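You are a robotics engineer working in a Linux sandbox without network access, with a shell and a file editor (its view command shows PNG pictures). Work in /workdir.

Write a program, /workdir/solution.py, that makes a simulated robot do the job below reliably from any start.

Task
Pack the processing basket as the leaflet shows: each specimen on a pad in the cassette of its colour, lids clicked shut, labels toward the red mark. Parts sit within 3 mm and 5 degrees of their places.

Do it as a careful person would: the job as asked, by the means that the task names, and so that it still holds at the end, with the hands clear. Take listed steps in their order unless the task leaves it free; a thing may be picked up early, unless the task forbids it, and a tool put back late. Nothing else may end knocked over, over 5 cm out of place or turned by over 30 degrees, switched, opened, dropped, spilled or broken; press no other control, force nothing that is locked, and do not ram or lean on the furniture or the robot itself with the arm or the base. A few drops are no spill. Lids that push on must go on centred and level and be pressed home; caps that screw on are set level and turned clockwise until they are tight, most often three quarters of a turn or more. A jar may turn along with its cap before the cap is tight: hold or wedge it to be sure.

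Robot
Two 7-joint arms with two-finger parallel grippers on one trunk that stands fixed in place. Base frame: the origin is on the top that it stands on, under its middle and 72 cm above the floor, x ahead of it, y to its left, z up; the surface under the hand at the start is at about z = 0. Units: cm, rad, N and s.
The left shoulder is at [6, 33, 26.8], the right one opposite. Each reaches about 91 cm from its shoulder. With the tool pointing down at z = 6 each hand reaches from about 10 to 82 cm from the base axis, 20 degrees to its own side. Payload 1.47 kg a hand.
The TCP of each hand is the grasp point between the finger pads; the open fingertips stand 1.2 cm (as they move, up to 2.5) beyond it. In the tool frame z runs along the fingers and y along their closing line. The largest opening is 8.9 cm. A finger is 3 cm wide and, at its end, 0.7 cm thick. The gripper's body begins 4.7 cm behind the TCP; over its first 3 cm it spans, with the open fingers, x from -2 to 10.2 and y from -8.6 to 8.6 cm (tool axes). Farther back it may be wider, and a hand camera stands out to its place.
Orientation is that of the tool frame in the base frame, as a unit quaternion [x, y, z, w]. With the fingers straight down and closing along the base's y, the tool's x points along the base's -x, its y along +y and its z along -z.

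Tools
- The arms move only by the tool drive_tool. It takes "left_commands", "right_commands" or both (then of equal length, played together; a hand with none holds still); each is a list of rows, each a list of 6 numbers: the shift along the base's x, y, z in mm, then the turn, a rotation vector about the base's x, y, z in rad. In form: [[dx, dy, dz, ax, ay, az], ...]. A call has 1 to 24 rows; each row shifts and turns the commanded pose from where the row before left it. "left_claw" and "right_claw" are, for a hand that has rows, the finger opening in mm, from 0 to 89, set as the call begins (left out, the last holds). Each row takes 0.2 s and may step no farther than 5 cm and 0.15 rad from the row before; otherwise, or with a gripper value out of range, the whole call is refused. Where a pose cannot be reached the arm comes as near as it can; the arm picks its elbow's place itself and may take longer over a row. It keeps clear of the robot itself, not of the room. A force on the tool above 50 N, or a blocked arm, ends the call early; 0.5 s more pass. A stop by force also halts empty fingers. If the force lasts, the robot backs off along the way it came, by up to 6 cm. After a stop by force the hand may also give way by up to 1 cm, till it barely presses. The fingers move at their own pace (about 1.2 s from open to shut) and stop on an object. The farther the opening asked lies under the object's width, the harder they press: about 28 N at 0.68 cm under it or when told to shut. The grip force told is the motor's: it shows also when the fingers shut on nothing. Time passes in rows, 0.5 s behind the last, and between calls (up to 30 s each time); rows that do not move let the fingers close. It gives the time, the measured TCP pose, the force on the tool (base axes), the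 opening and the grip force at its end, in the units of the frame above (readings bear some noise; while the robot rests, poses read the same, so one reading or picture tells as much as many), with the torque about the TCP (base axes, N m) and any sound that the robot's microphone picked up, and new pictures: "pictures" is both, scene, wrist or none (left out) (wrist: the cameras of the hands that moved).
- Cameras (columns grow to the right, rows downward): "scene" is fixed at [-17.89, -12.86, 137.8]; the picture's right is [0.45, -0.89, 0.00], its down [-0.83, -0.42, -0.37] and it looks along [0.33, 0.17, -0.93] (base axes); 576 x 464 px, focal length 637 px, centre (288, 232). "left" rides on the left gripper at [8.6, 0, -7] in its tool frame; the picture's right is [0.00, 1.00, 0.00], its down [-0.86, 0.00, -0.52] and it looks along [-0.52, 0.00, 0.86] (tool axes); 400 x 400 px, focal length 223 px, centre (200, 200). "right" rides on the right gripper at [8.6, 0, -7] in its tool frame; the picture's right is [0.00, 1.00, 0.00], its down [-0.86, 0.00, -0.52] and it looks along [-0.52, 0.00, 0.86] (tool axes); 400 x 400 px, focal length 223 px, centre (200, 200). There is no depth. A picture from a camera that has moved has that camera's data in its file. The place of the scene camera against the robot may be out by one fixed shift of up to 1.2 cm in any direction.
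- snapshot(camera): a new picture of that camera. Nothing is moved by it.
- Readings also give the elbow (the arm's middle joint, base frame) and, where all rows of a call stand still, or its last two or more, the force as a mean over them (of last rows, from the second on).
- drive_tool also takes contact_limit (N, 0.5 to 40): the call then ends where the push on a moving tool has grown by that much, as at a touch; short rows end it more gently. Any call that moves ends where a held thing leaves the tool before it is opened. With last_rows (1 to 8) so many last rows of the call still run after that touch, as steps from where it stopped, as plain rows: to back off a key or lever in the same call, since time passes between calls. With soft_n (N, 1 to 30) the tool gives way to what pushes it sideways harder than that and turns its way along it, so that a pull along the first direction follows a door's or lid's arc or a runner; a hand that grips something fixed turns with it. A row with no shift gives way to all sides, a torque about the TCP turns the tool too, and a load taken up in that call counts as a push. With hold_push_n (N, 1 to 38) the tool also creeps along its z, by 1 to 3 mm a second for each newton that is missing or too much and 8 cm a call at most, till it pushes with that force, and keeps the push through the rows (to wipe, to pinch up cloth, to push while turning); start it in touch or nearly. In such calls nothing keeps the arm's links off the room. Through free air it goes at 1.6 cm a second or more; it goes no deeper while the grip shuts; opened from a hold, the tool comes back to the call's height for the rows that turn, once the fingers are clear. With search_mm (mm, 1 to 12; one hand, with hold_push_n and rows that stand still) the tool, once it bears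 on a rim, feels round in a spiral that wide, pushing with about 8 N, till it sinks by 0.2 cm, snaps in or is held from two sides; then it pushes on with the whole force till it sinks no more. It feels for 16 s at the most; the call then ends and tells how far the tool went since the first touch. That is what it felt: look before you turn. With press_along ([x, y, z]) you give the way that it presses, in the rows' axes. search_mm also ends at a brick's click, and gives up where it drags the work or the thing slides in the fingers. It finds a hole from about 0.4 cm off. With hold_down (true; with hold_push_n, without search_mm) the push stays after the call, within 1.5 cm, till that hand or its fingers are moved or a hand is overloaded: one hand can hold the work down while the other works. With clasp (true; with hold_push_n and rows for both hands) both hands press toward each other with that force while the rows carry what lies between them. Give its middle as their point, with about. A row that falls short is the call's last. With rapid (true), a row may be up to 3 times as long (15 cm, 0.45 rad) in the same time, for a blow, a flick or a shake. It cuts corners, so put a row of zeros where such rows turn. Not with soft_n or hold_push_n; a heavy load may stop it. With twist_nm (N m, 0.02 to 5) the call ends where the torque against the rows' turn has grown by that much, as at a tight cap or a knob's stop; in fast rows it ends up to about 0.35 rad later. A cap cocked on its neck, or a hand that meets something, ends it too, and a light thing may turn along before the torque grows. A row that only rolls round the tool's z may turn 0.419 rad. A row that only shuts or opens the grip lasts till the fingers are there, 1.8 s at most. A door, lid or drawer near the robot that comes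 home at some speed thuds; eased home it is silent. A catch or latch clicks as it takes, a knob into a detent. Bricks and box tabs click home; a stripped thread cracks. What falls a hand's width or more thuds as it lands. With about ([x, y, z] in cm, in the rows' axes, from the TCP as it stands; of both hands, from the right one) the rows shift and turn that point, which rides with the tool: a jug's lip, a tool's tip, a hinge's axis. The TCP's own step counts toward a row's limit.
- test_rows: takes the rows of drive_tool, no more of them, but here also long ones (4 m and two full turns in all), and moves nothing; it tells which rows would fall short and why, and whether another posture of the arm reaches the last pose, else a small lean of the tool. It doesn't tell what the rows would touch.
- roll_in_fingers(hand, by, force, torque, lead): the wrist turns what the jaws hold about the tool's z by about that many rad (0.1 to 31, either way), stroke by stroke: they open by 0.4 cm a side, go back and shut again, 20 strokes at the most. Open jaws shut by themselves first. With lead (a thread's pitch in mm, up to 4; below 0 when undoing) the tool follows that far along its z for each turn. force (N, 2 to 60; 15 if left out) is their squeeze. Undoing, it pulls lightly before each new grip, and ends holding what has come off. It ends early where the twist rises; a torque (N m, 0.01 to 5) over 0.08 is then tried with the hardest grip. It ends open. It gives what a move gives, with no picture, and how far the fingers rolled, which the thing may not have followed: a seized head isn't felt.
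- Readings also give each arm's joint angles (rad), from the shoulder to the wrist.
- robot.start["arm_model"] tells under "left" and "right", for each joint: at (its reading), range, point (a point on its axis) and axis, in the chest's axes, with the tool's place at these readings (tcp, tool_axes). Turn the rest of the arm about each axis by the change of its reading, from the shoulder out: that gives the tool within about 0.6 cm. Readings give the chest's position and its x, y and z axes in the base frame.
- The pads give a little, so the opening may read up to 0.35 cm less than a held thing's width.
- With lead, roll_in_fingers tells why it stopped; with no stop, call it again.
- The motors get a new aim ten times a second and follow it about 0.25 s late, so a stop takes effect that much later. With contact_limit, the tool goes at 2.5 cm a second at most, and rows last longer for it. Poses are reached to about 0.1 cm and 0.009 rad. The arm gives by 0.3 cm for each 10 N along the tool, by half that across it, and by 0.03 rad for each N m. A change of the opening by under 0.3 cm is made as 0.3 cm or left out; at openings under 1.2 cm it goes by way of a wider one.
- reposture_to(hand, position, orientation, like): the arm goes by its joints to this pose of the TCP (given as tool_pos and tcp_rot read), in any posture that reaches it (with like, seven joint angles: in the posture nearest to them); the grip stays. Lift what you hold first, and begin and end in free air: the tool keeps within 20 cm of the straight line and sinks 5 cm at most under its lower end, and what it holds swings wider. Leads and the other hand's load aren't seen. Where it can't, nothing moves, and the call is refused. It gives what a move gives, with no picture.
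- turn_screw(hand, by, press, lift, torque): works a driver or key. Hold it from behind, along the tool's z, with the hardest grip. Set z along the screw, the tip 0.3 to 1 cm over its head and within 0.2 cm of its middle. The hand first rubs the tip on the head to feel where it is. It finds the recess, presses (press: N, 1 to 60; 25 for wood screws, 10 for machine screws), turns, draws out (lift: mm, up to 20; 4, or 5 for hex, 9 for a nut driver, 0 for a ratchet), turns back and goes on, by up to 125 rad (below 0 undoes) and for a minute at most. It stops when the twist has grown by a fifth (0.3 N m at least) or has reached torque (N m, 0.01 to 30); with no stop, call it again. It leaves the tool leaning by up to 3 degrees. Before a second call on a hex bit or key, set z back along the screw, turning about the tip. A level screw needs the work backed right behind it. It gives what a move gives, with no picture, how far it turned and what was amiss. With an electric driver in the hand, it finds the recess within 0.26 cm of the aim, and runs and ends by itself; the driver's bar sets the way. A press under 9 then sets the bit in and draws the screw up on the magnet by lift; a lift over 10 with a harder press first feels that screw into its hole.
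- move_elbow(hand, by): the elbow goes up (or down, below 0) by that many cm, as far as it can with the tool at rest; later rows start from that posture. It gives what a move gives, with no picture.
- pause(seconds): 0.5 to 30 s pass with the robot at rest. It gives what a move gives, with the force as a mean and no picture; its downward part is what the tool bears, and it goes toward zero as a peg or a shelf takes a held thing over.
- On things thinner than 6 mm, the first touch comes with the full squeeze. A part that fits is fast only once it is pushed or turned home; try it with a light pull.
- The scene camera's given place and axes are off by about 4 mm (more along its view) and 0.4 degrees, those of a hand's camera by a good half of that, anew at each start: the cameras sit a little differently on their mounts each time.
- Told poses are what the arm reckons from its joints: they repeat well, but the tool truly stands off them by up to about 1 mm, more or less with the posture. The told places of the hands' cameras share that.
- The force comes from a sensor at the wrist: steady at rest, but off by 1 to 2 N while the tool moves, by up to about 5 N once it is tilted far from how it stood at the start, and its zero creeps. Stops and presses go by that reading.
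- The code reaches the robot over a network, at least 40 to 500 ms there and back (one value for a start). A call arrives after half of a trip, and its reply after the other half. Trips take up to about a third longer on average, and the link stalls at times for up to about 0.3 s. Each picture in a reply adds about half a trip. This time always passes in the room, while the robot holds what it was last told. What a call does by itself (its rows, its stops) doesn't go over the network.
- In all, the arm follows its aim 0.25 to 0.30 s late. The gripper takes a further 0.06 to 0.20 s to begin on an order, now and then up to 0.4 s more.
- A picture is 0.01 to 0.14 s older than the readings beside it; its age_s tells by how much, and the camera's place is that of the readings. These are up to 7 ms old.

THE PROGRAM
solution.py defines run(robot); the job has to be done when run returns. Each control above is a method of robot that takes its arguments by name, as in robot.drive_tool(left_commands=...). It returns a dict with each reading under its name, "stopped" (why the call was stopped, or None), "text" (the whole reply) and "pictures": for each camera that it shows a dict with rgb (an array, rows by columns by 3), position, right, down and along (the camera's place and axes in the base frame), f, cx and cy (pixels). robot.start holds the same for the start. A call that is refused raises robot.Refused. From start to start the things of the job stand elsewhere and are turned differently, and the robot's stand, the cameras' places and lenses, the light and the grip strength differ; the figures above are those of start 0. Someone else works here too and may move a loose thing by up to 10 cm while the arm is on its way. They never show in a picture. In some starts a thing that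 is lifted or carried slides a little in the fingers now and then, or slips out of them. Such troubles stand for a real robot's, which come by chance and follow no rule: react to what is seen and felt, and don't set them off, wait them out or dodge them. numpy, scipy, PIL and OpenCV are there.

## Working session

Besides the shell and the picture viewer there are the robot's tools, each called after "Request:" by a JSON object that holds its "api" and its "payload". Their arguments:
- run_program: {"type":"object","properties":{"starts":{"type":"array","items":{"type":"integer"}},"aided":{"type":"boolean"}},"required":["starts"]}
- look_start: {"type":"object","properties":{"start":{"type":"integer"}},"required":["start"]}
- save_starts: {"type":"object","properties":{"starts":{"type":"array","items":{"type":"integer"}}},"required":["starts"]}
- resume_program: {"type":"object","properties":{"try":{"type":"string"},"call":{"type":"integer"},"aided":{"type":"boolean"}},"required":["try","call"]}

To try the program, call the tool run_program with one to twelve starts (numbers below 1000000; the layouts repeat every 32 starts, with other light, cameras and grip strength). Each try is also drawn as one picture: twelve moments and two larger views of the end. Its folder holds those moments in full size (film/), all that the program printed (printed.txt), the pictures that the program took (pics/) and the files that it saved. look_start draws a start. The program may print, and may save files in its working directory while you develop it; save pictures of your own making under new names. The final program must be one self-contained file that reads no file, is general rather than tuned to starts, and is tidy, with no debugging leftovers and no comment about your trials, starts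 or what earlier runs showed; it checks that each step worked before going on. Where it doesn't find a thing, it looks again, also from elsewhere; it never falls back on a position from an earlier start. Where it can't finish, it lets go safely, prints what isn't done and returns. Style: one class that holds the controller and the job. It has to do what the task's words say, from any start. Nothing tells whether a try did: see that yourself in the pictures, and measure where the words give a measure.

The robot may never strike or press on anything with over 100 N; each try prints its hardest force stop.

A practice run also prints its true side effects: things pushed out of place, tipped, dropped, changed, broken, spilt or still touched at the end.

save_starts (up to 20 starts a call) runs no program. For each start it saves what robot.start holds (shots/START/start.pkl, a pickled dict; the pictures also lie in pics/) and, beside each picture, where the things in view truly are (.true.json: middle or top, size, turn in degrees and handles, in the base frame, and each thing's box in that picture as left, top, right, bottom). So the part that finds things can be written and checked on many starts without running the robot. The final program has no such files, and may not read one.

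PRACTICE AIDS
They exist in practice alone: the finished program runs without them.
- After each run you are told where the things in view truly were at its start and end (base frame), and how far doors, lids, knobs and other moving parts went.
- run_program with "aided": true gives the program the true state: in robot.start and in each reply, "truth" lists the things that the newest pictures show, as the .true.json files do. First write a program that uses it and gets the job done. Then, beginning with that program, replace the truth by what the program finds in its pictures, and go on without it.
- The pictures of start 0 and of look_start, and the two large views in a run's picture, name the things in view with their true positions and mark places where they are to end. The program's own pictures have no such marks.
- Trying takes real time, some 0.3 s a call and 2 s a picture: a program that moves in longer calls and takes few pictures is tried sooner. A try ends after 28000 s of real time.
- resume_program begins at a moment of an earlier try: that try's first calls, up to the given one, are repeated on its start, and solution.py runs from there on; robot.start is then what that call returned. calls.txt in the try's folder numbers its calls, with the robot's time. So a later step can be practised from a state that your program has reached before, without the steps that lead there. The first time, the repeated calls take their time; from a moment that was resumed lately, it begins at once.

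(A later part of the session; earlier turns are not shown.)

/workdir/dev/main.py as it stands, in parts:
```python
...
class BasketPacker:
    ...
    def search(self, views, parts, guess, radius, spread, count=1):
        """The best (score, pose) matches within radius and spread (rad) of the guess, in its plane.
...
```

```bash
cd /workdir; cat dev/lg.sh; awk '/^== 3:pad/,0' runs/034_start148/log.txt | cut -c1-230 | head -70
```

```text
#!/bin/bash
# lg.sh RUN FROMSTEP TOSTEP
sed -n "/^== $2/,/^== $3/p" /workdir/runs/$1/log.txt | grep -v REFUSED | sed 's/ q \[[^]]*\]//; s/stopped in row//; s/ ([a-z]* hand)//; s/ drive//' | cut -c1-150
== 3:pad teal #81 t=132.7 real=263
  v22 detect pad teal 30 ['[24.52 -15.74 1.10 y-91.7 t0.0]', '[24.26 -31.74 1.10 y-91.7 t0.0]', '[24.29 -23.74 1.10 y-91.7 t0.0]', '[24.22 -39.75 1.10 y-91.7 t0.0]']
  #85 drive right t 141.4 [40.93, -24.35, 27.97] F [-0.3, 0.5, 0.0] w 5.41 0.1 q [ 0.2 -0.4  0.   2.3  0.   1.3 -0. ]   
  hover #87 3:pad right (0, 0) cost 0.0 [24.52 -15.74 13.00 y-1.7 t0.0] [ 0.8 -0.7 -0.   2.9 -0.   0.9 -2.4] 10s
  v23 inspect 3:pad True [24.47 -15.76 1.10 y-90.7 t0.0] err [0.07 0.04 0.  ] yaw -0.7 tilt 0 (44/44)
  v24 both [24.46 -15.77 1.05 y-90.6 t1.0] err [ 0.06  0.03 -0.05] yaw -0.6 tilt 0 (88/88)
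  #93 drive right t 154.5 [24.51, -15.73, 3.66] F [-0.4, -0.1, 0.5] w 4.37 17.8 q [ 0.8 -0.3 -0.   3.  -0.   0.4 -2.4]   
  v25 hold 3:pad [-0.02 0.04 0.11 y-0.1 t0.9] err [ 0.09 -0.   -0.  ] yaw 0.2 tilt 1 (27/27)
  v25 basket True [31.52 5.20 0.06 y-143.2 t0.1] err [0.02 0.   0.01] yaw -0.2 tilt 0 (155/155)
  #100 drive right t 163.7 [35.14, 7.16, 10.17] F [-0.2, 0.4, -0.2] w 3.69 0.0 q [ 0.9  0.3  0.1  2.1 -0.1  0.8 -1.2]  stopped in row 7 (right hand): the held thing left the tool 
* SETBACK #101 v26 3:pad the pad left the fingers
*   v27 examine 3:pad [35.18 7.17 7.57 y-143.3 t0.1] -> [34.67 6.74 2.83 y-141.6 t21.5]  err [ 0.02 -0.01  0.02] yaw -0.6 tilt 20 11s
  v28 basket True [31.48 5.21 0.05 y-143.2 t0.0] err [-0.02  0.01 -0.  ] yaw -0.2 tilt 0 (102/102)
  v28 seat 3:pad True [0.70 0.04 0.72 y1.5 t21.6] err [-0.01 -0.    0.02] yaw -0.7 tilt 20 (44/44)
*   slide #110 3:pad [0.70 0.04 0.72 y1.5 t21.6] [ 0.58 -0.    0.73  2.   20.  ]
  #111 drive right t 177.3 [33.93, 1.84, 19.48] F [-0.4, 0.3, -0.1] w 0.0 21.9 q [ 0.9 -0.   0.   2.2  0.   1.  -0.5]   
  #115 drive right t 185.1 [34.78, 6.9, 5.73] F [-0.2, 0.1, 0.1] w 0.0 21.8 q [ 0.9  0.3  0.   2.2 -0.   0.7 -1.3]  stopped in row 7 (right hand): TOUCH 
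  #116 drive right t 186.4 [34.78, 6.87, 5.72] F [-0.2, -0.3, 0.5] w 0.0 21.5 q [ 0.9  0.3  0.   2.2 -0.   0.7 -1.3]  stopped in row 3 (right hand): TOUCH 
  #117 drive right t 189.6 [35.34, 7.36, 5.43] F [-1.1, -0.2, 2.8] w 0.0 21.5 q [ 0.9  0.4  0.   2.1 -0.   0.7 -1.2]   
  v29 basket True [31.51 5.20 0.02 y-143.2 t0.0] err [ 0.01  0.   -0.03] yaw -0.2 tilt 0 (95/95)
*   v29 seat 3:pad False [0.02 -0.02 0.02 y-0.0 t0.0] err [ 0.57  0.6  -0.69] yaw -1.2 tilt 21 (14/28)
*   v31 examine 3:pad [35.17 7.20 2.11 y-143.2 t0.0] -> [34.57 6.59 2.84 y-141.7 t20.5]  err [0.02 0.03 0.02] yaw 0.3 tilt 21 9s
*   slide #125 3:pad [0.86 0.11 0.74 y1.6 t20.5] [ 0.78  0.1   0.73  1.   21.  ]
  #129 drive right t 205.2 [34.72, 6.76, 5.75] F [0.0, 0.5, 0.1] w 0.0 21.0 q [ 0.9  0.3  0.   2.2 -0.   0.7 -1.3]  stopped in row 6 (right hand): TOUCH 
  #130 drive right t 206.6 [34.72, 6.74, 5.74] F [0.2, 0.1, 1.0] w 0.0 21.5 q [ 0.9  0.3  0.   2.2 -0.   0.7 -1.3]  stopped in row 3 (right hand): TOUCH 
  #131 drive right t 210.2 [35.35, 7.39, 5.37] F [-0.9, 0.4, 2.7] w 0.0 21.5 q [ 0.9  0.4  0.   2.1 -0.   0.7 -1.2]   
  v32 basket True [31.53 5.21 0.06 y-143.1 t0.1] err [0.02 0.01 0.01] yaw -0.1 tilt 0 (95/95)
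*   v32 seat 3:pad False [0.02 -0.00 -0.04 y-0.0 t0.0] err [ 0.6   0.59 -0.71] yaw -1.2 tilt 21 (12/26)
*   v34 examine 3:pad [35.20 7.19 2.09 y-143.2 t0.0] -> [34.56 6.56 2.91 y-142.1 t17.3]  err [ 0.  -0.   0.1] yaw -0.1 tilt 21 9s
*   slide #139 3:pad [0.91 0.12 0.77 y1.1 t17.4] [ 0.78  0.1   0.73  1.   21.  ]
  #143 drive right t 226.2 [34.69, 6.68, 5.73] F [-0.5, 0.1, 0.0] w 0.0 20.9 q [ 0.9  0.3  0.   2.2 -0.   0.7 -1.3]  stopped in row 7 (right hand): TOUCH 
  #144 drive right t 227.7 [34.7, 6.69, 5.71] F [-0.2, 0.6, 0.9] w 0.0 21.5 q [ 0.9  0.3  0.   2.2 -0.   0.7 -1.3]  stopped in row 4 (right hand): TOUCH 
  #145 drive right t 231.2 [35.31, 7.34, 5.37] F [-0.9, -0.1, 2.9] w 0.0 20.9 q [ 0.9  0.4  0.   2.1 -0.   0.7 -1.2]   
  v35 basket True [31.52 5.21 0.04 y-143.1 t0.0] err [ 0.02  0.01 -0.01] yaw -0.1 tilt 0 (95/95)
*   v35 seat 3:pad False [-0.00 0.00 0.02 y0.0 t0.0] err [ 0.71  0.7  -0.77] yaw -0.2 tilt 22 (12/26)
*   v37 examine 3:pad [35.21 7.20 2.13 y-143.2 t0.1] -> [34.49 6.49 2.83 y-142.1 t18.3]  err [ 0.04  0.04 -0.08] yaw 0.9 tilt 22 8s
*   slide #153 3:pad [1.00 0.14 0.72 y1.1 t18.3] [ 0.92  0.12  0.83  0.   22.  ]
  #157 drive right t 246.9 [34.6, 6.66, 5.76] F [-0.4, 0.1, 0.4] w 0.0 21.1 q [ 0.9  0.3  0.   2.2 -0.   0.7 -1.3]  stopped in row 6 (right hand): TOUCH 
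  #158 drive right t 248.3 [34.61, 6.64, 5.76] F [-0.4, 0.4, 0.9] w 0.0 20.9 q [ 0.9  0.3  0.   2.2 -0.   0.7 -1.3]  stopped in row 3 (right hand): TOUCH 
  #159 drive right t 252.1 [35.34, 7.32, 5.35] F [-1.5, -0.7, 4.0] w 0.0 21.3 q [ 0.9  0.4  0.   2.1 -0.   0.7 -1.3]   
* SETBACK #159 v38 3:pad the pad does not sit in its place
*   v39 examine 3:pad [35.21 7.20 2.11 y-143.2 t0.0] -> [34.47 6.45 2.82 y-142.1 t18.0]  err [ 0.01 -0.01 -0.09] yaw 0.9 tilt 22 11s
*   hover FAILED #164 3:pad [34.47 6.45 2.82 y-142.1 t18.0] 0s
*   slide #164 3:pad [0.01 0.78 0.00 y0.0 t18.0] [ 0.92  0.12  0.83  0.   22.  ]
  #168 drive right t 265.8 [34.58, 6.59, 5.8] F [-0.3, 0.5, 0.1] w 0.0 20.7 q [ 0.9  0.3  0.   2.2 -0.   0.7 -1.3]  stopped in row 6 (right hand): TOUCH 
  #169 drive right t 267.1 [34.58, 6.57, 5.8] F [0.2, 0.0, 0.5] w 0.0 21.0 q [ 0.9  0.3  0.   2.2 -0.   0.7 -1.3]  stopped in row 3 (right hand): TOUCH 
  #170 drive right t 270.5 [34.29, 7.16, 5.7] F [1.2, -0.8, 4.5] w 0.0 21.1 q [ 0.9  0.3  0.   2.2 -0.   0.7 -1.2]   
*   make_room #170 3:pad True
*   v41 examine 3:pad [34.00 7.07 2.82 y-142.1 t0.0] -> [34.21 6.51 2.88 y-142.6 t24.7]  err [ 0.07 -0.04 -0.04] yaw 0.4 tilt 23 11s
*   hover FAILED #175 3:pad [34.21 6.51 2.88 y-142.6 t24.7] 0s
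*   slide #175 3:pad [0.01 0.57 0.00 y-0.0 t24.7] [ 1.1  -0.14  0.83  0.   23.  ]
  #179 drive right t 284.6 [34.4, 6.68, 5.81] F [-0.4, 0.3, 0.4] w 0.0 21.7 q [ 0.9  0.3  0.   2.2 -0.   0.7 -1.2]  stopped in row 7 (right hand): TOUCH 
  #180 drive right t 286.0 [34.39, 6.67, 5.81] F [0.1, 0.7, 1.0] w 0.0 21.0 q [ 0.9  0.3  0.   2.2 -0.   0.7 -1.2]  stopped in row 3 (right hand): TOUCH 
  #181 drive right t 289.0 [34.25, 7.03, 5.71] F [2.0, -1.4, 4.2] w 0.0 21.3 q [ 0.9  0.3  0.   2.2 -0.   0.7 -1.2]   
*   make_room #181 3:pad True
*   v43 examine 3:pad [33.87 6.97 2.88 y-142.6 t0.0] -> [34.07 6.49 3.02 y-143.5 t24.3]  err [0.04 0.04 0.1 ] yaw -0.5 tilt 24 12s
*   hover FAILED #186 3:pad [34.07 6.49 3.02 y-143.5 t24.3] 0s
*   slide #186 3:pad [-0.00 0.50 0.00 y0.0 t24.3] [ 1.24 -0.12  0.83  0.   24.  ]
  #190 drive right t 302.9 [34.29, 6.66, 5.83] F [-0.3, 0.6, 0.0] w 0.0 21.5 q [ 0.9  0.3  0.   2.2 -0.   0.7 -1.3]  stopped in row 8 (right hand): TOUCH 
  #191 drive right t 304.4 [34.26, 6.63, 5.83] F [0.1, 0.2, 1.2] w 0.0 21.3 q [ 0.9  0.3  0.   2.2 -0.   0.7 -1.2]  stopped in row 4 (right hand): TOUCH 
  #192 drive right t 307.3 [34.13, 6.96, 5.76] F [2.4, -0.4, 2.8] w 0.0 21.1 q [ 0.9  0.3  0.   2.2 -0.   0.6 -1.2]   
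*   make_room #192 3:pad True
*   v45 examine 3:pad [33.77 6.90 3.02 y-143.5 t0.0] -> [33.94 6.39 2.96 y-143.2 t26.7]  err [ 0.01 -0.06 -0.06] yaw -0.2 tilt 25 12s
*   hover FAILED #197 3:pad [33.94 6.39 2.96 y-143.2 t26.7] 0s
*   slide #197 3:pad [-0.00 0.51 0.00 y0.0 t26.7] [ 1.32 -0.18  0.93  0.   25.  ]
  #201 drive right t 321.0 [34.15, 6.54, 5.88] F [-0.6, 0.5, 0.2] w 0.0 20.9 q [ 0.9  0.3  0.   2.2 -0.   0.7 -1.2]  stopped in row 6 (right hand): TOUCH 
  #202 drive right t 322.4 [34.14, 6.56, 5.88] F [-0.5, 0.7, 0.7] w 0.0 21.0 q [ 0.9  0.3  0.   2.2 -0.   0.7 -1.2]  stopped in row 3 (right hand): TOUCH 
  #203 drive right t 325.4 [34.05, 6.91, 5.79] F [1.8, -1.0, 3.0] w 0.0 21.6 q [ 0.9  0.3  0.   2.2 -0.   0.7 -1.2]   
*   make_room #203 3:pad True
*   v47 examine 3:pad [33.64 6.80 2.96 y-143.2 t0.0] -> [33.87 6.34 3.00 y-143.4 t27.4]  err [ 0.05 -0.01 -0.02] yaw -0.4 tilt 26 13s
```

```bash
cd /workdir; awk '/^== 12:pad/,0' runs/034_start158/log.txt | cut -c1-230 | head -60
```

```text
== 12:pad teal #436 t=623.4 real=1380
  #442 drive right t 640.5 [28.82, -45.47, 29.99] F [-0.2, 0.1, -1.5] w 5.44 0.0 q [-0.5 -0.8 -0.   2.5 -0.   1.4  0. ]   
  hover #449 12:pad right (0, 0) cost 0.0 [22.73 -34.08 13.00 y179.0 t0.0] [-0.9 -0.5  0.6  2.7 -2.8 -0.8  2.6] 45s
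  v87 inspect 12:pad True [22.70 -34.26 1.10 y-90.9 t0.0] err [ 0.   -0.06  0.  ] yaw 0.1 tilt 0 (44/44)
  v88 both [22.69 -34.26 1.08 y-91.0 t0.4] err [-0.01 -0.06 -0.02] yaw 0.0 tilt 0 (88/88)
  #455 drive right t 658.1 [22.72, -34.22, 3.64] F [-0.4, -0.1, -1.1] w 4.4 17.8 q [-1.4 -0.2  1.1  2.8 -2.7 -0.5  2.5]   
  v89 hold 12:pad [0.01 0.03 0.11 y-0.1 t0.5] err [ 0.03  0.04 -0.01] yaw -0.1 tilt 0 (28/28)
  v89 basket True [25.55 7.36 0.06 y-114.6 t0.1] err [0.14 0.07 0.01] yaw 0.4 tilt 0 (153/153)
  #466 drive right t 672.5 [27.85, 10.74, 12.14] F [-0.6, 0.7, -1.6] w 3.92 0.0 q [-1.6 -0.8  2.4  1.4 -2.6 -1.1  1.2]  stopped in row 4 (right hand): the held thing left the tool 
* SETBACK #467 v90 12:pad the pad left the fingers
  v91 both [27.32 9.29 2.13 y-115.8 t0.1] err [-0.38 -1.51  0.03] yaw -0.8 tilt 0 (0/0)
  v91 both [24.41 3.04 2.13 y-114.3 t0.1] err [ 0.2  -0.26  0.03] yaw 1.7 tilt 0 (0/0)
*   v91 examine 12:pad [27.84 10.77 9.54 y66.0 t0.2] -> [27.49 9.98 5.27 y-113.9 t22.8]  err [ 0.03 -0.05 -0.15] yaw 0.1 tilt 21 21s
  v92 basket True [25.53 7.38 0.08 y-114.8 t0.0] err [0.13 0.08 0.03] yaw 0.2 tilt 0 (105/105)
  v92 seat 12:pad True [0.80 0.00 0.66 y0.7 t22.6] err [ 0.05 -0.01 -0.11] yaw 0.4 tilt 21 (44/44)
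*   slide #480 12:pad [0.80 0.00 0.66 y0.7 t22.6] [ 0.67  0.07  0.83  1.   21.  ]
  #481 drive right t 692.4 [25.48, 5.4, 19.47] F [-0.7, 0.5, -1.3] w 0.0 21.0 q [ 1.  -0.1  0.1  2.2  0.   1.  -0.1]   
  #485 drive right t 699.2 [27.6, 10.24, 8.31] F [-0.3, 0.2, -0.6] w 0.0 21.0 q [ 1.   0.3  0.1  2.2 -0.   0.7 -1.6]  stopped in row 6 (right hand): TOUCH 
  #486 drive right t 700.5 [27.57, 10.23, 8.3] F [-0.2, 0.7, 0.0] w 0.0 20.7 q [ 1.   0.3  0.1  2.2 -0.   0.7 -1.6]  stopped in row 3 (right hand): TOUCH 
  #487 drive right t 703.7 [27.97, 10.94, 7.99] F [-1.2, -0.7, 2.5] w 0.0 21.3 q [ 1.   0.3  0.1  2.1 -0.   0.7 -1.6]   
  v93 basket True [25.54 7.32 0.10 y-114.7 t0.0] err [0.14 0.02 0.05] yaw 0.3 tilt 0 (90/90)
*   v93 seat 12:pad False [-0.04 -0.03 -0.02 y-0.1 t0.0] err [ 0.34  0.76 -0.75] yaw -0.3 tilt 21 (9/24)
  v95 both [27.33 9.20 2.17 y-121.9 t0.0] err [-0.37 -1.6   0.07] yaw -6.9 tilt 0 (0/0)
  v95 both [25.13 2.67 2.17 y-114.3 t0.0] err [ 0.93 -0.63  0.07] yaw 1.7 tilt 0 (0/6)
*   v95 examine 12:pad [27.84 10.76 4.65 y-114.3 t0.0] -> [27.44 9.94 5.34 y-114.0 t22.6]  err [-0.03  0.01 -0.08] yaw -0.0 tilt 21 9s
*   slide #495 12:pad [0.87 -0.06 0.67 y0.2 t22.6] [ 0.77  0.11  0.83  1.   21.  ]
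  #499 drive right t 718.4 [27.54, 10.13, 8.33] F [-0.5, 0.3, -0.7] w 0.0 20.9 q [ 1.1  0.3 -0.   2.2  0.   0.7  1.5]  stopped in row 6 (right hand): TOUCH 
  #500 drive right t 719.6 [27.55, 10.16, 8.31] F [-0.8, -0.1, -0.1] w 0.0 21.5 q [ 1.1  0.3 -0.   2.2  0.   0.7  1.5]  stopped in row 3 (right hand): TOUCH 
  #501 drive right t 723.0 [27.94, 10.97, 7.91] F [-1.1, -0.9, 3.0] w 0.0 21.0 q [ 1.1  0.3 -0.   2.1  0.   0.7  1.5]   
  v96 basket True [25.50 7.34 0.08 y-114.9 t0.2] err [0.1  0.03 0.03] yaw 0.1 tilt 0 (93/93)
*   v96 seat 12:pad False [-0.02 0.03 0.01 y0.2 t0.2] err [ 0.45  0.8  -0.73] yaw -0.2 tilt 22 (9/44)
  v98 both [24.99 2.50 2.13 y-114.5 t0.2] err [ 0.79 -0.8   0.03] yaw 1.5 tilt 0 (0/5)
*   v98 examine 12:pad [27.85 10.70 4.67 y-114.2 t0.0] -> [27.40 9.81 5.37 y-114.1 t23.6]  err [ 0.03 -0.02 -0.04] yaw -0.1 tilt 22 10s
*   slide #509 12:pad [0.99 -0.02 0.72 y0.3 t23.8] [ 0.9   0.06  0.83  1.   22.  ]
  #513 drive right t 737.7 [27.52, 10.01, 8.35] F [-0.4, -0.2, -0.1] w 0.0 21.5 q [ 1.1  0.2  0.   2.2 -0.   0.7  1.5]  stopped in row 6 (right hand): TOUCH 
  #514 drive right t 739.0 [27.52, 10.01, 8.35] F [-0.1, 0.4, -0.1] w 0.0 21.1 q [ 1.1  0.2  0.   2.2 -0.   0.7  1.5]  stopped in row 3 (right hand): TOUCH 
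  #515 drive right t 742.6 [27.94, 10.94, 7.92] F [-0.6, -1.0, 3.3] w 0.0 20.6 q [ 1.1  0.3  0.   2.1 -0.   0.7  1.5]   
  v99 basket True [25.52 7.34 0.10 y-114.9 t0.2] err [0.12 0.03 0.05] yaw 0.1 tilt 0 (93/93)
*   v99 seat 12:pad False [0.01 -0.02 -0.02 y0.0 t0.0] err [ 0.42  0.9  -0.74] yaw -0.4 tilt 23 (11/40)
*   v101 examine 12:pad [27.82 10.70 4.66 y-114.4 t0.2] -> [27.57 10.28 6.82 y-114.7 t0.0]  err [0.17 0.48 1.42] yaw -0.7 tilt 23 9s
* SETBACK #523 v102 12:pad the pad does not sit in its place
  v103 both [23.37 3.25 2.15 y-114.5 t0.2] err [-0.83 -0.05  0.05] yaw 1.5 tilt 0 (0/0)
*   v103 examine 12:pad [27.57 10.28 6.82 y-114.7 t0.0] -> [27.32 9.66 5.29 y-114.0 t24.7]  err [-0.05 -0.06 -0.13] yaw 0.0 tilt 23 7s
*   hover FAILED #527 12:pad [27.32 9.66 5.29 y-114.0 t24.7] 0s
*   slide #527 12:pad [0.01 0.66 0.00 y-0.0 t24.7] [ 0.99  0.11  0.83  1.   23.  ]
  #531 drive right t 760.5 [27.41, 9.84, 8.44] F [-0.3, 0.4, -0.5] w 0.0 20.5 q [ 1.1  0.2  0.   2.2 -0.   0.7  1.5]  stopped in row 5 (right hand): TOUCH 
  #532 drive right t 761.7 [27.42, 9.87, 8.42] F [-0.3, 0.7, -0.8] w 0.0 21.1 q [ 1.1  0.2  0.   2.2 -0.   0.7  1.5]  stopped in row 3 (right hand): TOUCH 
  #533 drive right t 764.7 [27.08, 10.15, 8.32] F [2.0, -0.7, 4.0] w 0.0 20.5 q [ 1.1  0.2  0.   2.2 -0.   0.7  1.6]   
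*   make_room #533 12:pad True
*   v105 examine 12:pad [26.73 9.94 5.29 y-114.0 t0.0] -> [27.08 9.65 5.43 y-114.6 t22.5]  err [ 0.01  0.02 -0.08] yaw -0.6 tilt 24 12s
*   hover FAILED #538 12:pad [27.08 9.65 5.43 y-114.6 t22.5] 0s
*   slide #538 12:pad [0.00 0.44 0.00 y0.0 t22.5] [ 1.21 -0.12  0.93  1.   24.  ]
  #542 drive right t 778.0 [27.19, 9.89, 8.44] F [-0.2, 0.7, -0.6] w 0.0 21.1 q [ 1.1  0.2  0.   2.2 -0.   0.7  1.5]  stopped in row 7 (right hand): TOUCH 
  #543 drive right t 779.2 [27.18, 9.81, 8.44] F [0.1, 1.0, -0.7] w 0.0 21.0 q [ 1.1  0.2  0.   2.2 -0.   0.7  1.5]  stopped in row 3 (right hand): TOUCH 
  #544 drive right t 781.8 [27.04, 10.04, 8.32] F [2.8, 0.2, 2.9] w 0.0 20.9 q [ 1.1  0.2  0.   2.2 -0.   0.7  1.6]   
*   make_room #544 12:pad True
*   v107 examine 12:pad [26.68 9.84 5.43 y-114.6 t0.0] -> [27.16 9.84 6.73 y-115.1 t4.3]  err [0.16 0.33 1.13] yaw -0.1 tilt 26 14s
  #552 drive left t 794.7 [35.27, 2.87, 23.98] F [-0.6, -0.3, -0.4] w 8.88 0.0 q [ 0.8 -0.2  0.   2.2  0.   1.1 -0. ]   
*   v108 spots 12:pad left 8 ['[41.67 13.57 0.00 y-91.0 t0.0]'] 15s
  #554 drive left t 796.5 [35.27, 2.87, 23.98] F [-0.5, -0.3, -0.4] w 5.4 0.1 q [ 0.8 -0.2  0.   2.2  0.   1.1 -0. ]   
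```

```bash
cd /workdir; grep -H "slide #" runs/0[23]*/log.txt | grep -v "034_start1[45]8" | sed 's/runs.//; s/.log.txt:. *//' | awk '{print}' | cut -c1-130 | awk -F't' '{print}' | python3 -c "
import sys,re
for l in sys.stdin:
    m=re.search(r' t([0-9.]+)\]',l)
    if m and (float(m[1])>6 or 'pad' in l): print(l.rstrip())
" | head -50; grep -n "force\|blocked\|50" runs/034_start129/log.txt | grep -i "stopped" | grep -v TOUCH | cut -c1-260 | head
```

```text
029_start60slide #608 12:pad [-0.02 -1.30 0.79 y-1.2 t19.6] [ 0.01 -1.12  0.93 -1.   18.  ]
029_start60slide #623 12:pad [0.00 -1.27 0.84 y-1.9 t20.6] [ 0.11 -1.12  0.93 -1.   19.  ]
029_start60slide #637 12:pad [0.03 -1.21 0.71 y-1.4 t19.9] [ 0.11 -1.12  0.93 -1.   19.  ]
032_start124slide #5 3:pad [-1.23 -1.01 0.00 y0.0 t0.0] None
55:  #91 drive right t 141.7 [28.3, -31.38, 3.59] F [0.1, -0.3, 0.6] w 4.03 0.0 q [ 0.1 -0.4 -0.   3.1 -0.   0.5 -0.1]  stopped in row 1 (right hand): the force on the tool passed its limit at 50 N (the readings are from after the stop) 
61:  #102 drive right t 154.8 [28.08, -30.83, 3.62] F [0.2, -0.1, 0.7] w 3.51 0.1 q [ 0.1 -0.4  0.   3.1  0.   0.5 -0. ]  stopped in row 1 (right hand): the force on the tool passed its limit at 50 N (the readings are from after the stop) 
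291:  #408 drive right t 650.0 [42.26, -2.63, 2.71] F [-1.6, -1.3, 5.4] w 3.96 2.2 q [ 0.7  0.4  0.   2.2 -0.   0.6 -0.2]  stopped in row 1 (right hand): the held thing left the tool 
730:  #1061 drive right t 1576.9 [36.93, -4.27, 2.77] F [-1.2, -1.1, 5.9] w 3.74 0.1 q [ 0.7  0.2  0.1  2.4 -0.   0.5 -2. ]  stopped in row 1 (right hand): the force on the tool passed its limit at 50 N (the readings are from after the stop) 
```

```bash
cd /workdir; grep "^\*\|^==" runs/034_start129/log.txt | cut -c1-170 | head -120
```

```text
== 1:cassette yellow #22 t=41.2 real=86
== 2:cassette green #50 t=85.0 real=179
== 3:pad teal #79 t=123.1 real=258
*   close_on failed #92 3:pad (88/88)
*   close_on failed #103 3:pad (88/88)
*   v27 spots 3:pad right 8 ['[40.26 -4.18 0.00 y4.7 t0.0]'] 15s
*   hover #110 3:pad right (1, 0) cost 4.5 [28.02 -30.78 13.00 y-84.2 t0.0] [ 0.1 -0.8 -0.   3.  -0.   1.  -1.6] 26s
*   close_on failed #117 3:pad (88/88)
== 4:pad teal #146 t=219.0 real=460
*   close_on failed #156 4:pad (88/88)
== 5:specimen yellow #184 t=269.6 real=574
*   close_on failed #196 5:specimen (52/52)
== 6:specimen green #223 t=319.1 real=677
*   close_on failed #235 6:specimen (52/52)
== 7:lid None #264 t=370.2 real=798
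*   close_on failed #276 7:lid (120/120)
*   close_on failed #287 7:lid (120/120)
*   v63 spots 7:lid right 8 ['[40.15 -2.85 0.00 y-38.5 t0.0]'] 13s
*   hover #294 7:lid right (1, 0) cost 4.5 [43.40 -21.31 13.00 y-84.6 t0.0] [ 0.3 -0.1 -0.   2.5 -0.   0.8 -1.4] 23s
*   set aside #309 7:lid [40.19 -2.80 0.00 y-38.5 t0.2] 
*   close_on failed #321 7:lid (116/120)
*   close_on failed #332 7:lid (120/120)
*   v71 spots 7:lid right 7 ['[52.98 -12.50 0.00 y6.5 t0.0]'] 19s
*   hover #341 7:lid right (1, 0) cost 4.5 [40.30 -3.06 13.00 y-37.9 t0.0] [ 0.6  0.1  0.2  2.2 -0.   0.8 -1.7] 30s
*   v72 inspect 7:lid False [40.30 -3.06 0.00 y-37.9 t0.0] err [-2.4  10.54 -1.1 ] yaw 46.1 tilt 0 (0/60)
*   v76 examine 7:lid [40.30 -3.06 0.00 y-37.9 t0.0] -> [41.53 -3.39 0.00 y-36.8 t0.0] UPTURNED err [-1.17 10.21 -1.25] yaw 47.2 tilt 0 132s
*   v77 spots 7:lid left 6 ['[40.83 5.23 0.00 y-83.5 t0.0]'] 50s
*   hover #357 7:lid right (1, 0) cost 4.5 [41.53 -3.39 13.00 y-36.8 t0.0] [ 0.7  0.1  0.   2.2 -0.   0.8 -1.8] 63s
*   close_on failed #364 7:lid (88/104)
*   v81 examine 7:lid [41.48 -3.36 0.00 y-36.6 t0.0] -> [41.57 -3.42 0.00 y-36.5 t0.0] UPTURNED err [-1.13 10.18 -1.25] yaw 47.5 tilt 0 10s
*   hover #372 7:lid right (0, 1) cost 4.0 [40.56 -4.78 13.00 y53.5 t0.0] [ 0.6  0.1  0.1  2.3 -0.   0.8  2.9] 21s
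*   close_on failed #379 7:lid (102/104)
*   v85 examine 7:lid [41.57 -3.35 0.00 y-36.5 t0.0] -> [41.77 -3.17 0.00 y-36.4 t0.0] UPTURNED err [-0.93 10.43 -1.25] yaw 47.6 tilt 0 15s
*   hover #387 7:lid right (1, -1) cost 5.5 [40.48 -2.22 13.00 y-36.4 t0.0] [ 0.6  0.1  0.2  2.2 -0.   0.8 -1.8] 15s
*   close_on failed #394 7:lid (104/104)
*   v89 examine 7:lid [41.78 -3.13 0.00 y-36.7 t0.0] -> [42.20 -2.76 0.00 y-37.0 t0.0] UPTURNED err [-0.5  10.84 -1.25] yaw 47.0 tilt 0 11s
*   close_on failed #409 7:lid (98/104)
*   make_room #409 7:lid False
*   close_on failed #420 7:lid (120/120)
== 8:lid None #454 t=712.0 real=1504
*   close_on failed #465 8:lid (120/120)
* SETBACK #478 v103 8:lid the lid left the fingers
*   v104 examine 8:lid [42.45 -13.64 10.67 y-83.2 t0.3] -> [41.72 -14.37 1.10 y-94.6 t0.0]  err [-0.18 -0.17  0.  ] yaw 0.4 tilt 0 8s
*   close_on failed #492 8:lid (120/120)
*   v108 examine 8:lid [41.74 -14.28 1.10 y-94.7 t0.0] -> [41.90 -13.96 1.10 y-94.5 t0.0]  err [-0.2  -0.06  0.  ] yaw 0.5 tilt 0 9s
== 9:tier None #530 t=816.7 real=1725
*   lower 9:tier True 9 [-0.   -0.01 -0.02]
== 10:cassette blue #562 t=862.8 real=1838
== 11:cassette orange #597 t=913.7 real=1949
*   refused #608 11:cassette False
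*   refused #608 11:cassette False
*   v127 spots 11:cassette left 8 ['[38.95 11.77 0.00 y-83.5 t0.0]'] 17s
*   hover #618 11:cassette left (0, 0) cost 3.6 [24.70 31.19 14.00 y-173.5 t11.5] [-0.1 -0.8  0.2  2.9  0.2  1.2  0. ] 42s
*   set aside #635 11:cassette [38.96 11.83 -0.01 y-83.6 t0.2] 
== 12:pad teal #664 t=1018.9 real=2147
*   close_on failed #676 12:pad (88/88)
== 13:pad teal #702 t=1066.4 real=2240
*   close_on failed #713 13:pad (88/88)
== 14:specimen blue #739 t=1111.9 real=2327
* SETBACK #753 v152 14:specimen the specimen left the fingers
*   v153 examine 14:specimen [37.32 -23.44 10.77 y-66.8 t0.5] -> [42.35 -20.91 1.56 y-85.4 t0.0]  err [-0.35 -0.11  0.41] yaw 168.6 tilt 0 7s
*   v154 spots 14:specimen right 8 ['[53.09 -13.83 0.00 y-85.4 t0.0]'] 9s
*   close_on failed #770 14:specimen (52/52)
*   v158 examine 14:specimen [42.53 -20.86 1.21 y-85.4 t0.0] -> [42.49 -20.89 1.19 y-85.4 t0.0]  err [-0.21 -0.09  0.04] yaw 168.6 tilt 0 12s
*   close_on failed #784 14:specimen (52/52)
*   v162 examine 14:specimen [42.48 -20.83 1.16 y-85.4 t0.0] -> [42.49 -20.81 1.22 y-85.4 t0.0]  err [-0.21 -0.11  0.07] yaw 166.6 tilt 0 10s
*   hover #791 14:specimen right (1, 0) cost 4.5 [42.49 -20.81 13.00 y-85.4 t0.0] [ 0.3 -0.1  0.   2.5  0.   0.8 -1.3] 8s
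*   set aside #806 14:specimen [53.14 -13.82 -0.28 y-85.4 t0.0] 
*   close_on failed #817 14:specimen (52/52)
== 15:specimen orange #843 t=1259.2 real=2596
*   close_on failed #855 15:specimen (51/52)
== 16:lid None #881 t=1306.5 real=2689
*   close_on failed #891 16:lid (120/120)
* SETBACK #904 v184 16:lid the lid left the fingers
*   v185 examine 16:lid [36.12 -11.17 11.04 y-53.9 t0.7] -> [35.21 -6.88 0.38 y-115.5 t8.9]  err [ 7.27 -7.55 -2.82] yaw -85.5 tilt 0 10s
*   v187 spots 16:lid right 8 ['[15.55 -12.88 0.00 y-85.4 t0.0]'] 16s
*   close_on failed #924 16:lid (56/56)
*   v191 examine 16:lid [35.20 -6.83 0.45 y-115.3 t8.9] -> [35.21 -6.83 0.49 y-115.2 t8.3]  err [ 7.28 -7.5  -2.72] yaw -85.2 tilt 0 9s
*   close_on failed #938 16:lid (60/60)
*   v195 examine 16:lid [35.22 -6.79 0.46 y-115.2 t7.4] -> [35.35 -6.57 0.22 y-115.2 t5.5]  err [ 7.45 -7.24 -2.98] yaw -85.2 tilt 0 10s
*   hover #945 16:lid right (0, -1) cost 4.3 [36.77 -6.03 13.48 y-25.4 t5.5] [ 0.6 -0.   0.1  2.4 -0.1  0.9 -1.9] 8s
*   close_on failed #952 16:lid (75/107)
*   v199 examine 16:lid [35.38 -6.51 0.21 y-114.8 t5.5] -> [35.54 -6.28 0.13 y-114.4 t7.2]  err [ 7.66 -6.94 -3.08] yaw -84.4 tilt 0 10s
*   hover FAILED #957 16:lid [35.54 -6.28 0.13 y-114.4 t7.2] 0s
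*   make_room #957 16:lid False
*   close_on failed #969 16:lid (98/98)
*   v204 spots 16:lid right 8 ['[15.55 -12.88 0.00 y-85.4 t0.0]'] 13s
*   hover #979 16:lid right (0, -1) cost 6.9 [41.95 -7.07 15.07 y-23.8 t23.8] [ 0.5  0.3 -0.   1.9  0.3  1.3 -2.3] 23s
*   close_on failed #987 16:lid (120/120)
*   close_on failed #997 16:lid (91/91)
*   close_on failed #1007 16:lid (94/94)
*   hover #1010 16:lid right (0, 1) cost 4.0 [34.66 -4.37 13.00 y-23.5 t0.0] [ 0.7 -0.1  0.1  2.4  0.   0.8 -1.9] 9s
*   close_on failed #1018 16:lid (66/66)
*   close_on failed #1029 16:lid (90/91)
*   hover #1032 16:lid right (0, 1) cost 4.0 [34.98 -3.74 13.00 y-22.5 t0.0] [ 0.7 -0.1  0.1  2.4  0.   0.8 -2. ] 8s
*   close_on failed #1039 16:lid (63/63)
*   make_room #1039 16:lid False
*   close_on failed #1051 16:lid (100/100)
*   close_on failed #1062 16:lid (94/95)
*   close_on failed #1073 16:lid (97/97)
*   v225 spots 16:lid right 8 ['[15.55 -12.88 0.00 y-85.4 t0.0]'] 16s
*   hover #1082 16:lid right (0, 1) cost 4.0 [35.23 -3.50 13.00 y-22.0 t0.0] [ 0.6 -0.   0.2  2.4  0.   0.8 -2. ] 24s
*   set aside #1098 16:lid [15.52 -12.84 0.11 y94.3 t0.1] 
*   close_on failed #1109 16:lid (113/120)
== 17:lid None #1146 t=1698.8 real=3390
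*   v255 examine 17:lid [44.80 -0.86 1.10 y-49.4 t0.0] -> [44.60 -0.23 0.00 y-49.1 t0.0] UPTURNED err [16.7  -0.93 -3.35] yaw -19.1 tilt 0 71s
*   v257 spots 17:lid right 8 ['[15.55 -12.88 0.00 y-85.4 t0.0]'] 34s
* SETBACK #1227 v260 17:lid the lid left the fingers
*   v263 examine 17:lid [38.04 -29.66 20.37 y179.9 t1.9] -> [42.82 -18.83 0.68 y-104.3 t7.9] UPTURNED err [ 14.92 -19.51  -2.67] yaw -74.3 tilt 0 73s
*   v264 spots 17:lid left 8 ['[41.37 -1.41 0.00 y-40.4 t0.0]'] 34s
*   v265 spots 17:lid right 7 ['[41.59 -4.07 0.00 y-85.4 t0.0]'] 8s
*   hover #1247 17:lid right (1, 0) cost 5.1 [42.20 -18.58 13.44 y-104.3 t5.1] [ 0.4 -0.2 -0.   2.6  0.   0.7 -1. ] 49s
*   set aside #1281 17:lid [41.35 -1.37 0.13 y-40.5 t0.1] 
== 18:cover None #1318 t=2016.1 real=4061
*   lower 18:cover True 10 [ 0.04  0.07 -0.02]
* calls 1352 refused 2 views 279 real 4177
```

```bash
cd /workdir; sed -n 1,16p runs/034_start129/log.txt | cut -c1-200; dev/lg.sh 034_start129 3:pad 6:spec | head -70
```

```text
  v0 detect pad teal 60 ['[26.53 -15.62 1.10 y-84.0 t0.0]', '[29.04 -39.48 1.10 y-84.0 t0.0]', '[27.37 -23.57 1.10 y-84.0 t0.0]', '[28.20 -31.53 1.10 y-84.0 t0.0]']
  v0 detect cassette yellow 60 ['[31.36 41.80 0.40 y-84.0 t0.0]']
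  v0 detect cassette blue 60 ['[21.08 40.12 0.40 y-84.0 t0.0]']
  v0 detect cassette orange 60 ['[22.26 30.79 0.40 y-84.0 t0.0]']
  v1 detect basket None 30 ['[24.09 2.10 0.03 y-29.8 t0.0]', '[38.88 22.32 -0.72 y6.6 t0.0]', '[43.82 28.63 -0.82 y-83.6 t0.1]']
  v2 basket True [23.83 2.16 -0.95 y-29.4 t0.1] err [-0.07  0.07 -1.  ] yaw 0.6 tilt 0 (207/207)
  v3 basket True [23.54 1.99 -0.95 y-29.5 t0.1] err [-0.36 -0.1  -1.  ] yaw 0.5 tilt 0 (207/207)
  v4 basket True [23.70 1.70 -0.94 y-29.5 t0.1] err [-0.19 -0.39 -0.99] yaw 0.5 tilt 0 (207/207)
  v5 basket True [24.00 1.86 -0.95 y-29.4 t0.2] err [ 0.09 -0.22 -1.  ] yaw 0.6 tilt 0 (207/207)
  mount right True [ 0.1   0.31 -0.92] [-0.36  1.29  0.38] [23.77 1.93 0.00 y-29.4 t0.0] err [-0.13 -0.17 -0.05] yaw 0.6 tilt 0
  v6 basket True [23.72 2.11 0.15 y-29.7 t0.1] err [-0.18  0.01  0.1 ] yaw 0.3 tilt 0 (208/208)
  v7 basket True [23.93 1.99 0.11 y-29.8 t0.1] err [ 0.03 -0.11  0.06] yaw 0.2 tilt 0 (218/218)
  v8 basket True [24.09 2.20 0.11 y-29.8 t0.0] err [0.19 0.1  0.06] yaw 0.2 tilt 0 (208/208)
  v9 basket True [23.87 2.30 0.12 y-29.8 t0.1] err [-0.03  0.2   0.07] yaw 0.2 tilt 0 (217/217)
  mount left True [0.04 0.05 0.19] [-0.95  1.64  0.82] [23.91 2.15 0.00 y-29.8 t0.0] err [ 0.01  0.05 -0.05] yaw 0.2 tilt 0
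== 1:cassette yellow #22 t=41.2 real=86
== 3:pad teal #79 t=123.1 real=258
  v22 detect pad teal 30 ['[28.21 -31.59 1.10 y-85.3 t0.0]', '[26.51 -15.67 1.10 y-85.3 t0.0]', '[27.36 -23.63 1.10 y-85.3 t0.0]', '[29.06 -39.55 1.10
  #83 right t 131.6 [44.64, -25.35, 28.0] F [0.2, -0.3, 0.4] w 5.4 0.0   
  hover #85 3:pad right (0, 0) cost 0.0 [28.21 -31.59 13.00 y-175.3 t0.0] [ 0.1 -0.8 -0.   3.  -0.   1.  -0. ] 7s
  v23 inspect 3:pad True [28.34 -31.47 1.10 y-83.5 t0.0] err [-0.16 -0.17  0.  ] yaw 0.5 tilt 0 (44/44)
  v24 both [28.30 -31.40 1.14 y-83.4 t0.3] err [-0.2  -0.1   0.04] yaw 0.6 tilt 0 (88/88)
  #91 right t 141.7 [28.3, -31.38, 3.59] F [0.1, -0.3, 0.6] w 4.03 0.0   1: the force on the tool passed its limit at 50 N (the readings are from afte
  #92 right t 142.9 [28.3, -31.38, 3.58] F [0.1, -0.5, 0.8] w 5.4 0.1   
*   close_on failed #92 3:pad (88/88)
  hover #95 3:pad right (0, 0) cost 0.0 [28.30 -31.40 13.00 y-173.4 t0.0] [ 0.1 -0.8 -0.   3.  -0.   1.  -0. ] 4s
  v25 inspect 3:pad True [28.03 -30.85 1.10 y-84.4 t0.0] err [-0.27 -0.15  0.  ] yaw 0.6 tilt 0 (44/44)
  v26 both [28.02 -30.78 1.18 y-84.2 t0.6] err [-0.28 -0.09  0.08] yaw 0.8 tilt 0 (88/88)
  #102 right t 154.8 [28.08, -30.83, 3.62] F [0.2, -0.1, 0.7] w 3.51 0.1   1: the force on the tool passed its limit at 50 N (the readings are from af
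  #103 right t 156.0 [28.09, -30.83, 3.62] F [0.3, -0.1, 1.1] w 5.4 0.1   
*   close_on failed #103 3:pad (88/88)
  #106 right t 164.8 [46.13, -20.58, 24.04] F [0.2, -0.3, 0.6] w 8.88 0.1   
*   v27 spots 3:pad right 8 ['[40.26 -4.18 0.00 y4.7 t0.0]'] 15s
  #108 right t 166.5 [46.13, -20.58, 24.04] F [0.0, -0.3, 0.7] w 6.4 0.0   
*   hover #110 3:pad right (1, 0) cost 4.5 [28.02 -30.78 13.00 y-84.2 t0.0] [ 0.1 -0.8 -0.   3.  -0.   1.  -1.6] 26s
  v28 inspect 3:pad True [28.09 -30.43 1.10 y-84.1 t0.0] err [-0.21 -0.13  0.  ] yaw -0.1 tilt 0 (44/44)
  v29 both [28.07 -30.42 1.08 y-84.0 t1.2] err [-0.23 -0.12 -0.02] yaw -0.0 tilt 0 (88/88)
  #116 right t 177.8 [28.14, -30.42, 3.5] F [0.7, -0.1, 4.7] w 4.92 1.6   
  #117 right t 179.4 [28.13, -30.42, 3.5] F [0.1, -0.2, 0.5] w 6.4 0.0   
*   close_on failed #117 3:pad (88/88)
  #119 right t 185.8 [27.97, -30.47, 13.01] F [0.2, -0.5, 0.7] w 5.4 0.1   
  hover #121 3:pad right (0, 0) cost 0.0 [28.07 -30.42 13.00 y-174.0 t0.0] [ 0.1 -0.8  0.   3.   0.   1.   0. ] 17s
  v30 inspect 3:pad True [27.76 -30.61 1.10 y-86.7 t0.0] err [-0.24 -0.21  0.  ] yaw 0.3 tilt 0 (44/44)
  v31 both [27.77 -30.52 1.20 y-86.5 t0.7] err [-0.22 -0.12  0.1 ] yaw 0.5 tilt 0 (87/88)
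  #127 right t 197.3 [27.77, -30.46, 3.45] F [0.2, -0.3, 0.8] w 4.4 15.9   
  v32 hold 3:pad [-0.04 -0.01 -0.12 y0.1 t0.1] err [-0.16 -0.19 -0.07] yaw 0.4 tilt 0 (28/28)
  v32 basket True [23.81 1.95 0.05 y-29.4 t0.1] err [-0.09 -0.14 -0.  ] yaw 0.6 tilt 0 (155/155)
  v33 hold 3:pad [0.01 0.02 -0.10 y0.1 t0.8] err [-0.21 -0.24 -0.14] yaw 0.5 tilt 0 (28/28)
  #139 right t 212.6 [20.56, 4.5, 5.65] F [0.0, 0.0, 1.5] w 4.4 16.6   10: TOUCH 
  #140 right t 213.8 [20.56, 4.49, 5.64] F [-0.7, -1.0, 3.3] w 4.4 15.7   2: TOUCH 
  lower 3:pad True 8 [ 0.02 -0.01 -0.25]
  #141 right t 215.0 [20.56, 4.5, 5.64] F [-0.1, -0.2, 0.8] w 5.07 0.0   
  v34 basket True [23.79 1.93 0.02 y-29.5 t0.1] err [-0.11 -0.16 -0.03] yaw 0.5 tilt 0 (95/95)
  v34 seat 3:pad True [-0.05 0.10 -0.00 y-0.0 t0.0] err [-0.15 -0.2  -0.02] yaw 0.6 tilt 0 (22/22)
  TRUE 3:pad [-0.02  0.09  0.03  0.    0.  ]
== 4:pad teal #146 t=219.0 real=460
  #147 right t 221.1 [18.1, 0.13, 12.98] F [0.1, 0.0, 0.6] w 5.37 0.1   
  hover #149 4:pad right (0, 0) cost 0.0 [26.51 -15.67 13.00 y4.7 t0.0] [ 0.7 -0.6 -0.   2.9 -0.   0.9 -2.5] 8s
  v35 inspect 4:pad True [26.63 -15.63 1.10 y-83.3 t0.0] err [-0.07 -0.23  0.  ] yaw 0.7 tilt 0 (44/44)
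  v36 both [26.61 -15.60 1.06 y-83.3 t0.7] err [-0.09 -0.2  -0.04] yaw 0.7 tilt 0 (88/88)
  #155 right t 233.1 [26.61, -15.67, 3.67] F [0.1, -0.1, 0.8] w 3.89 0.1   
  #156 right t 234.3 [26.61, -15.67, 3.66] F [0.1, -0.1, 0.7] w 5.37 0.1   
*   close_on failed #156 4:pad (88/88)
  hover #159 4:pad right (0, 0) cost 0.0 [26.61 -15.60 13.00 y6.7 t0.0] [ 0.7 -0.6 -0.   2.9 -0.   0.9 -2.5] 5s
  v37 inspect 4:pad True [26.64 -15.50 1.10 y-83.5 t0.0] err [-0.06 -0.2   0.  ] yaw 0.5 tilt 0 (44/44)
  v38 both [26.62 -15.45 1.07 y-83.5 t1.1] err [-0.07 -0.14 -0.03] yaw 0.5 tilt 0 (88/88)
  #165 right t 245.7 [26.58, -15.4, 3.47] F [0.6, 0.1, 0.9] w 4.37 16.4   
  v39 hold 4:pad [-0.02 0.03 -0.09 y0.1 t0.9] err [-0.18 -0.17 -0.09] yaw 0.3 tilt 1 (28/28)
  v39 basket True [23.72 1.93 -0.01 y-29.4 t0.3] err [-0.19 -0.16 -0.06] yaw 0.6 tilt 0 (101/101)
  v40 hold 4:pad [0.03 0.05 -0.08 y0.1 t1.1] err [-0.19 -0.19 -0.06] yaw 0.3 tilt 0 (27/27)
  #177 right t 262.9 [27.59, 0.55, 5.64] F [0.5, -0.5, 1.3] w 4.37 16.0   10: TOUCH 
  #178 right t 264.2 [27.59, 0.57, 5.65] F [0.4, -0.3, 1.0] w 4.37 16.0   3: TOUCH 
  lower 4:pad True 8 [-0.02  0.06 -0.18]
  #179 right t 265.7 [27.59, 0.57, 5.64] F [0.4, -0.2, 0.3] w 5.03 0.0   
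  v41 basket True [23.73 1.94 -0.03 y-29.5 t0.0] err [-0.17 -0.15 -0.08] yaw 0.5 tilt 0 (41/41)
  v41 seat 4:pad True [-0.01 0.05 0.01 y0.2 t0.0] err [-0.2  -0.15 -0.05] yaw -0.5 tilt 0 (33/34)
  TRUE 4:pad [0.06 0.14 0.03 1.   0.  ]
== 5:specimen yellow #184 t=269.6 real=574
  v42 detect specimen yellow 30 ['[36.20 -30.59 0.90 y-83.5 t0.0]']
  hover #188 5:specimen right (0, 0) cost 0.0 [36.20 -30.59 13.00 y-173.5 t0.0] [ 0.1 -0.4  0.   2.8  0.   0.8 -0. ] 3s
  v43 inspect 5:specimen True [35.97 -30.51 0.90 y-83.5 t0.0] err [-0.33 -0.01 -0.05] yaw 0.5 tilt 0 (26/26)
  v44 both [35.90 -30.48 0.79 y-83.5 t0.1] err [-0.4   0.02 -0.16] yaw 0.5 tilt 0 (52/52)
  #195 right t 284.3 [35.99, -30.51, 3.73] F [0.4, 1.6, 2.7] w 3.48 1.1   
  #196 right t 285.6 [35.96, -30.55, 3.58] F [0.0, 0.1, 0.3] w 5.0 0.1   
*   close_on failed #196 5:specimen (52/52)
  hover #199 5:specimen right (0, 0) cost 0.0 [35.90 -30.48 13.00 y-173.5 t0.0] [ 0.1 -0.4  0.   2.8  0.   0.8 -0. ] 4s
```

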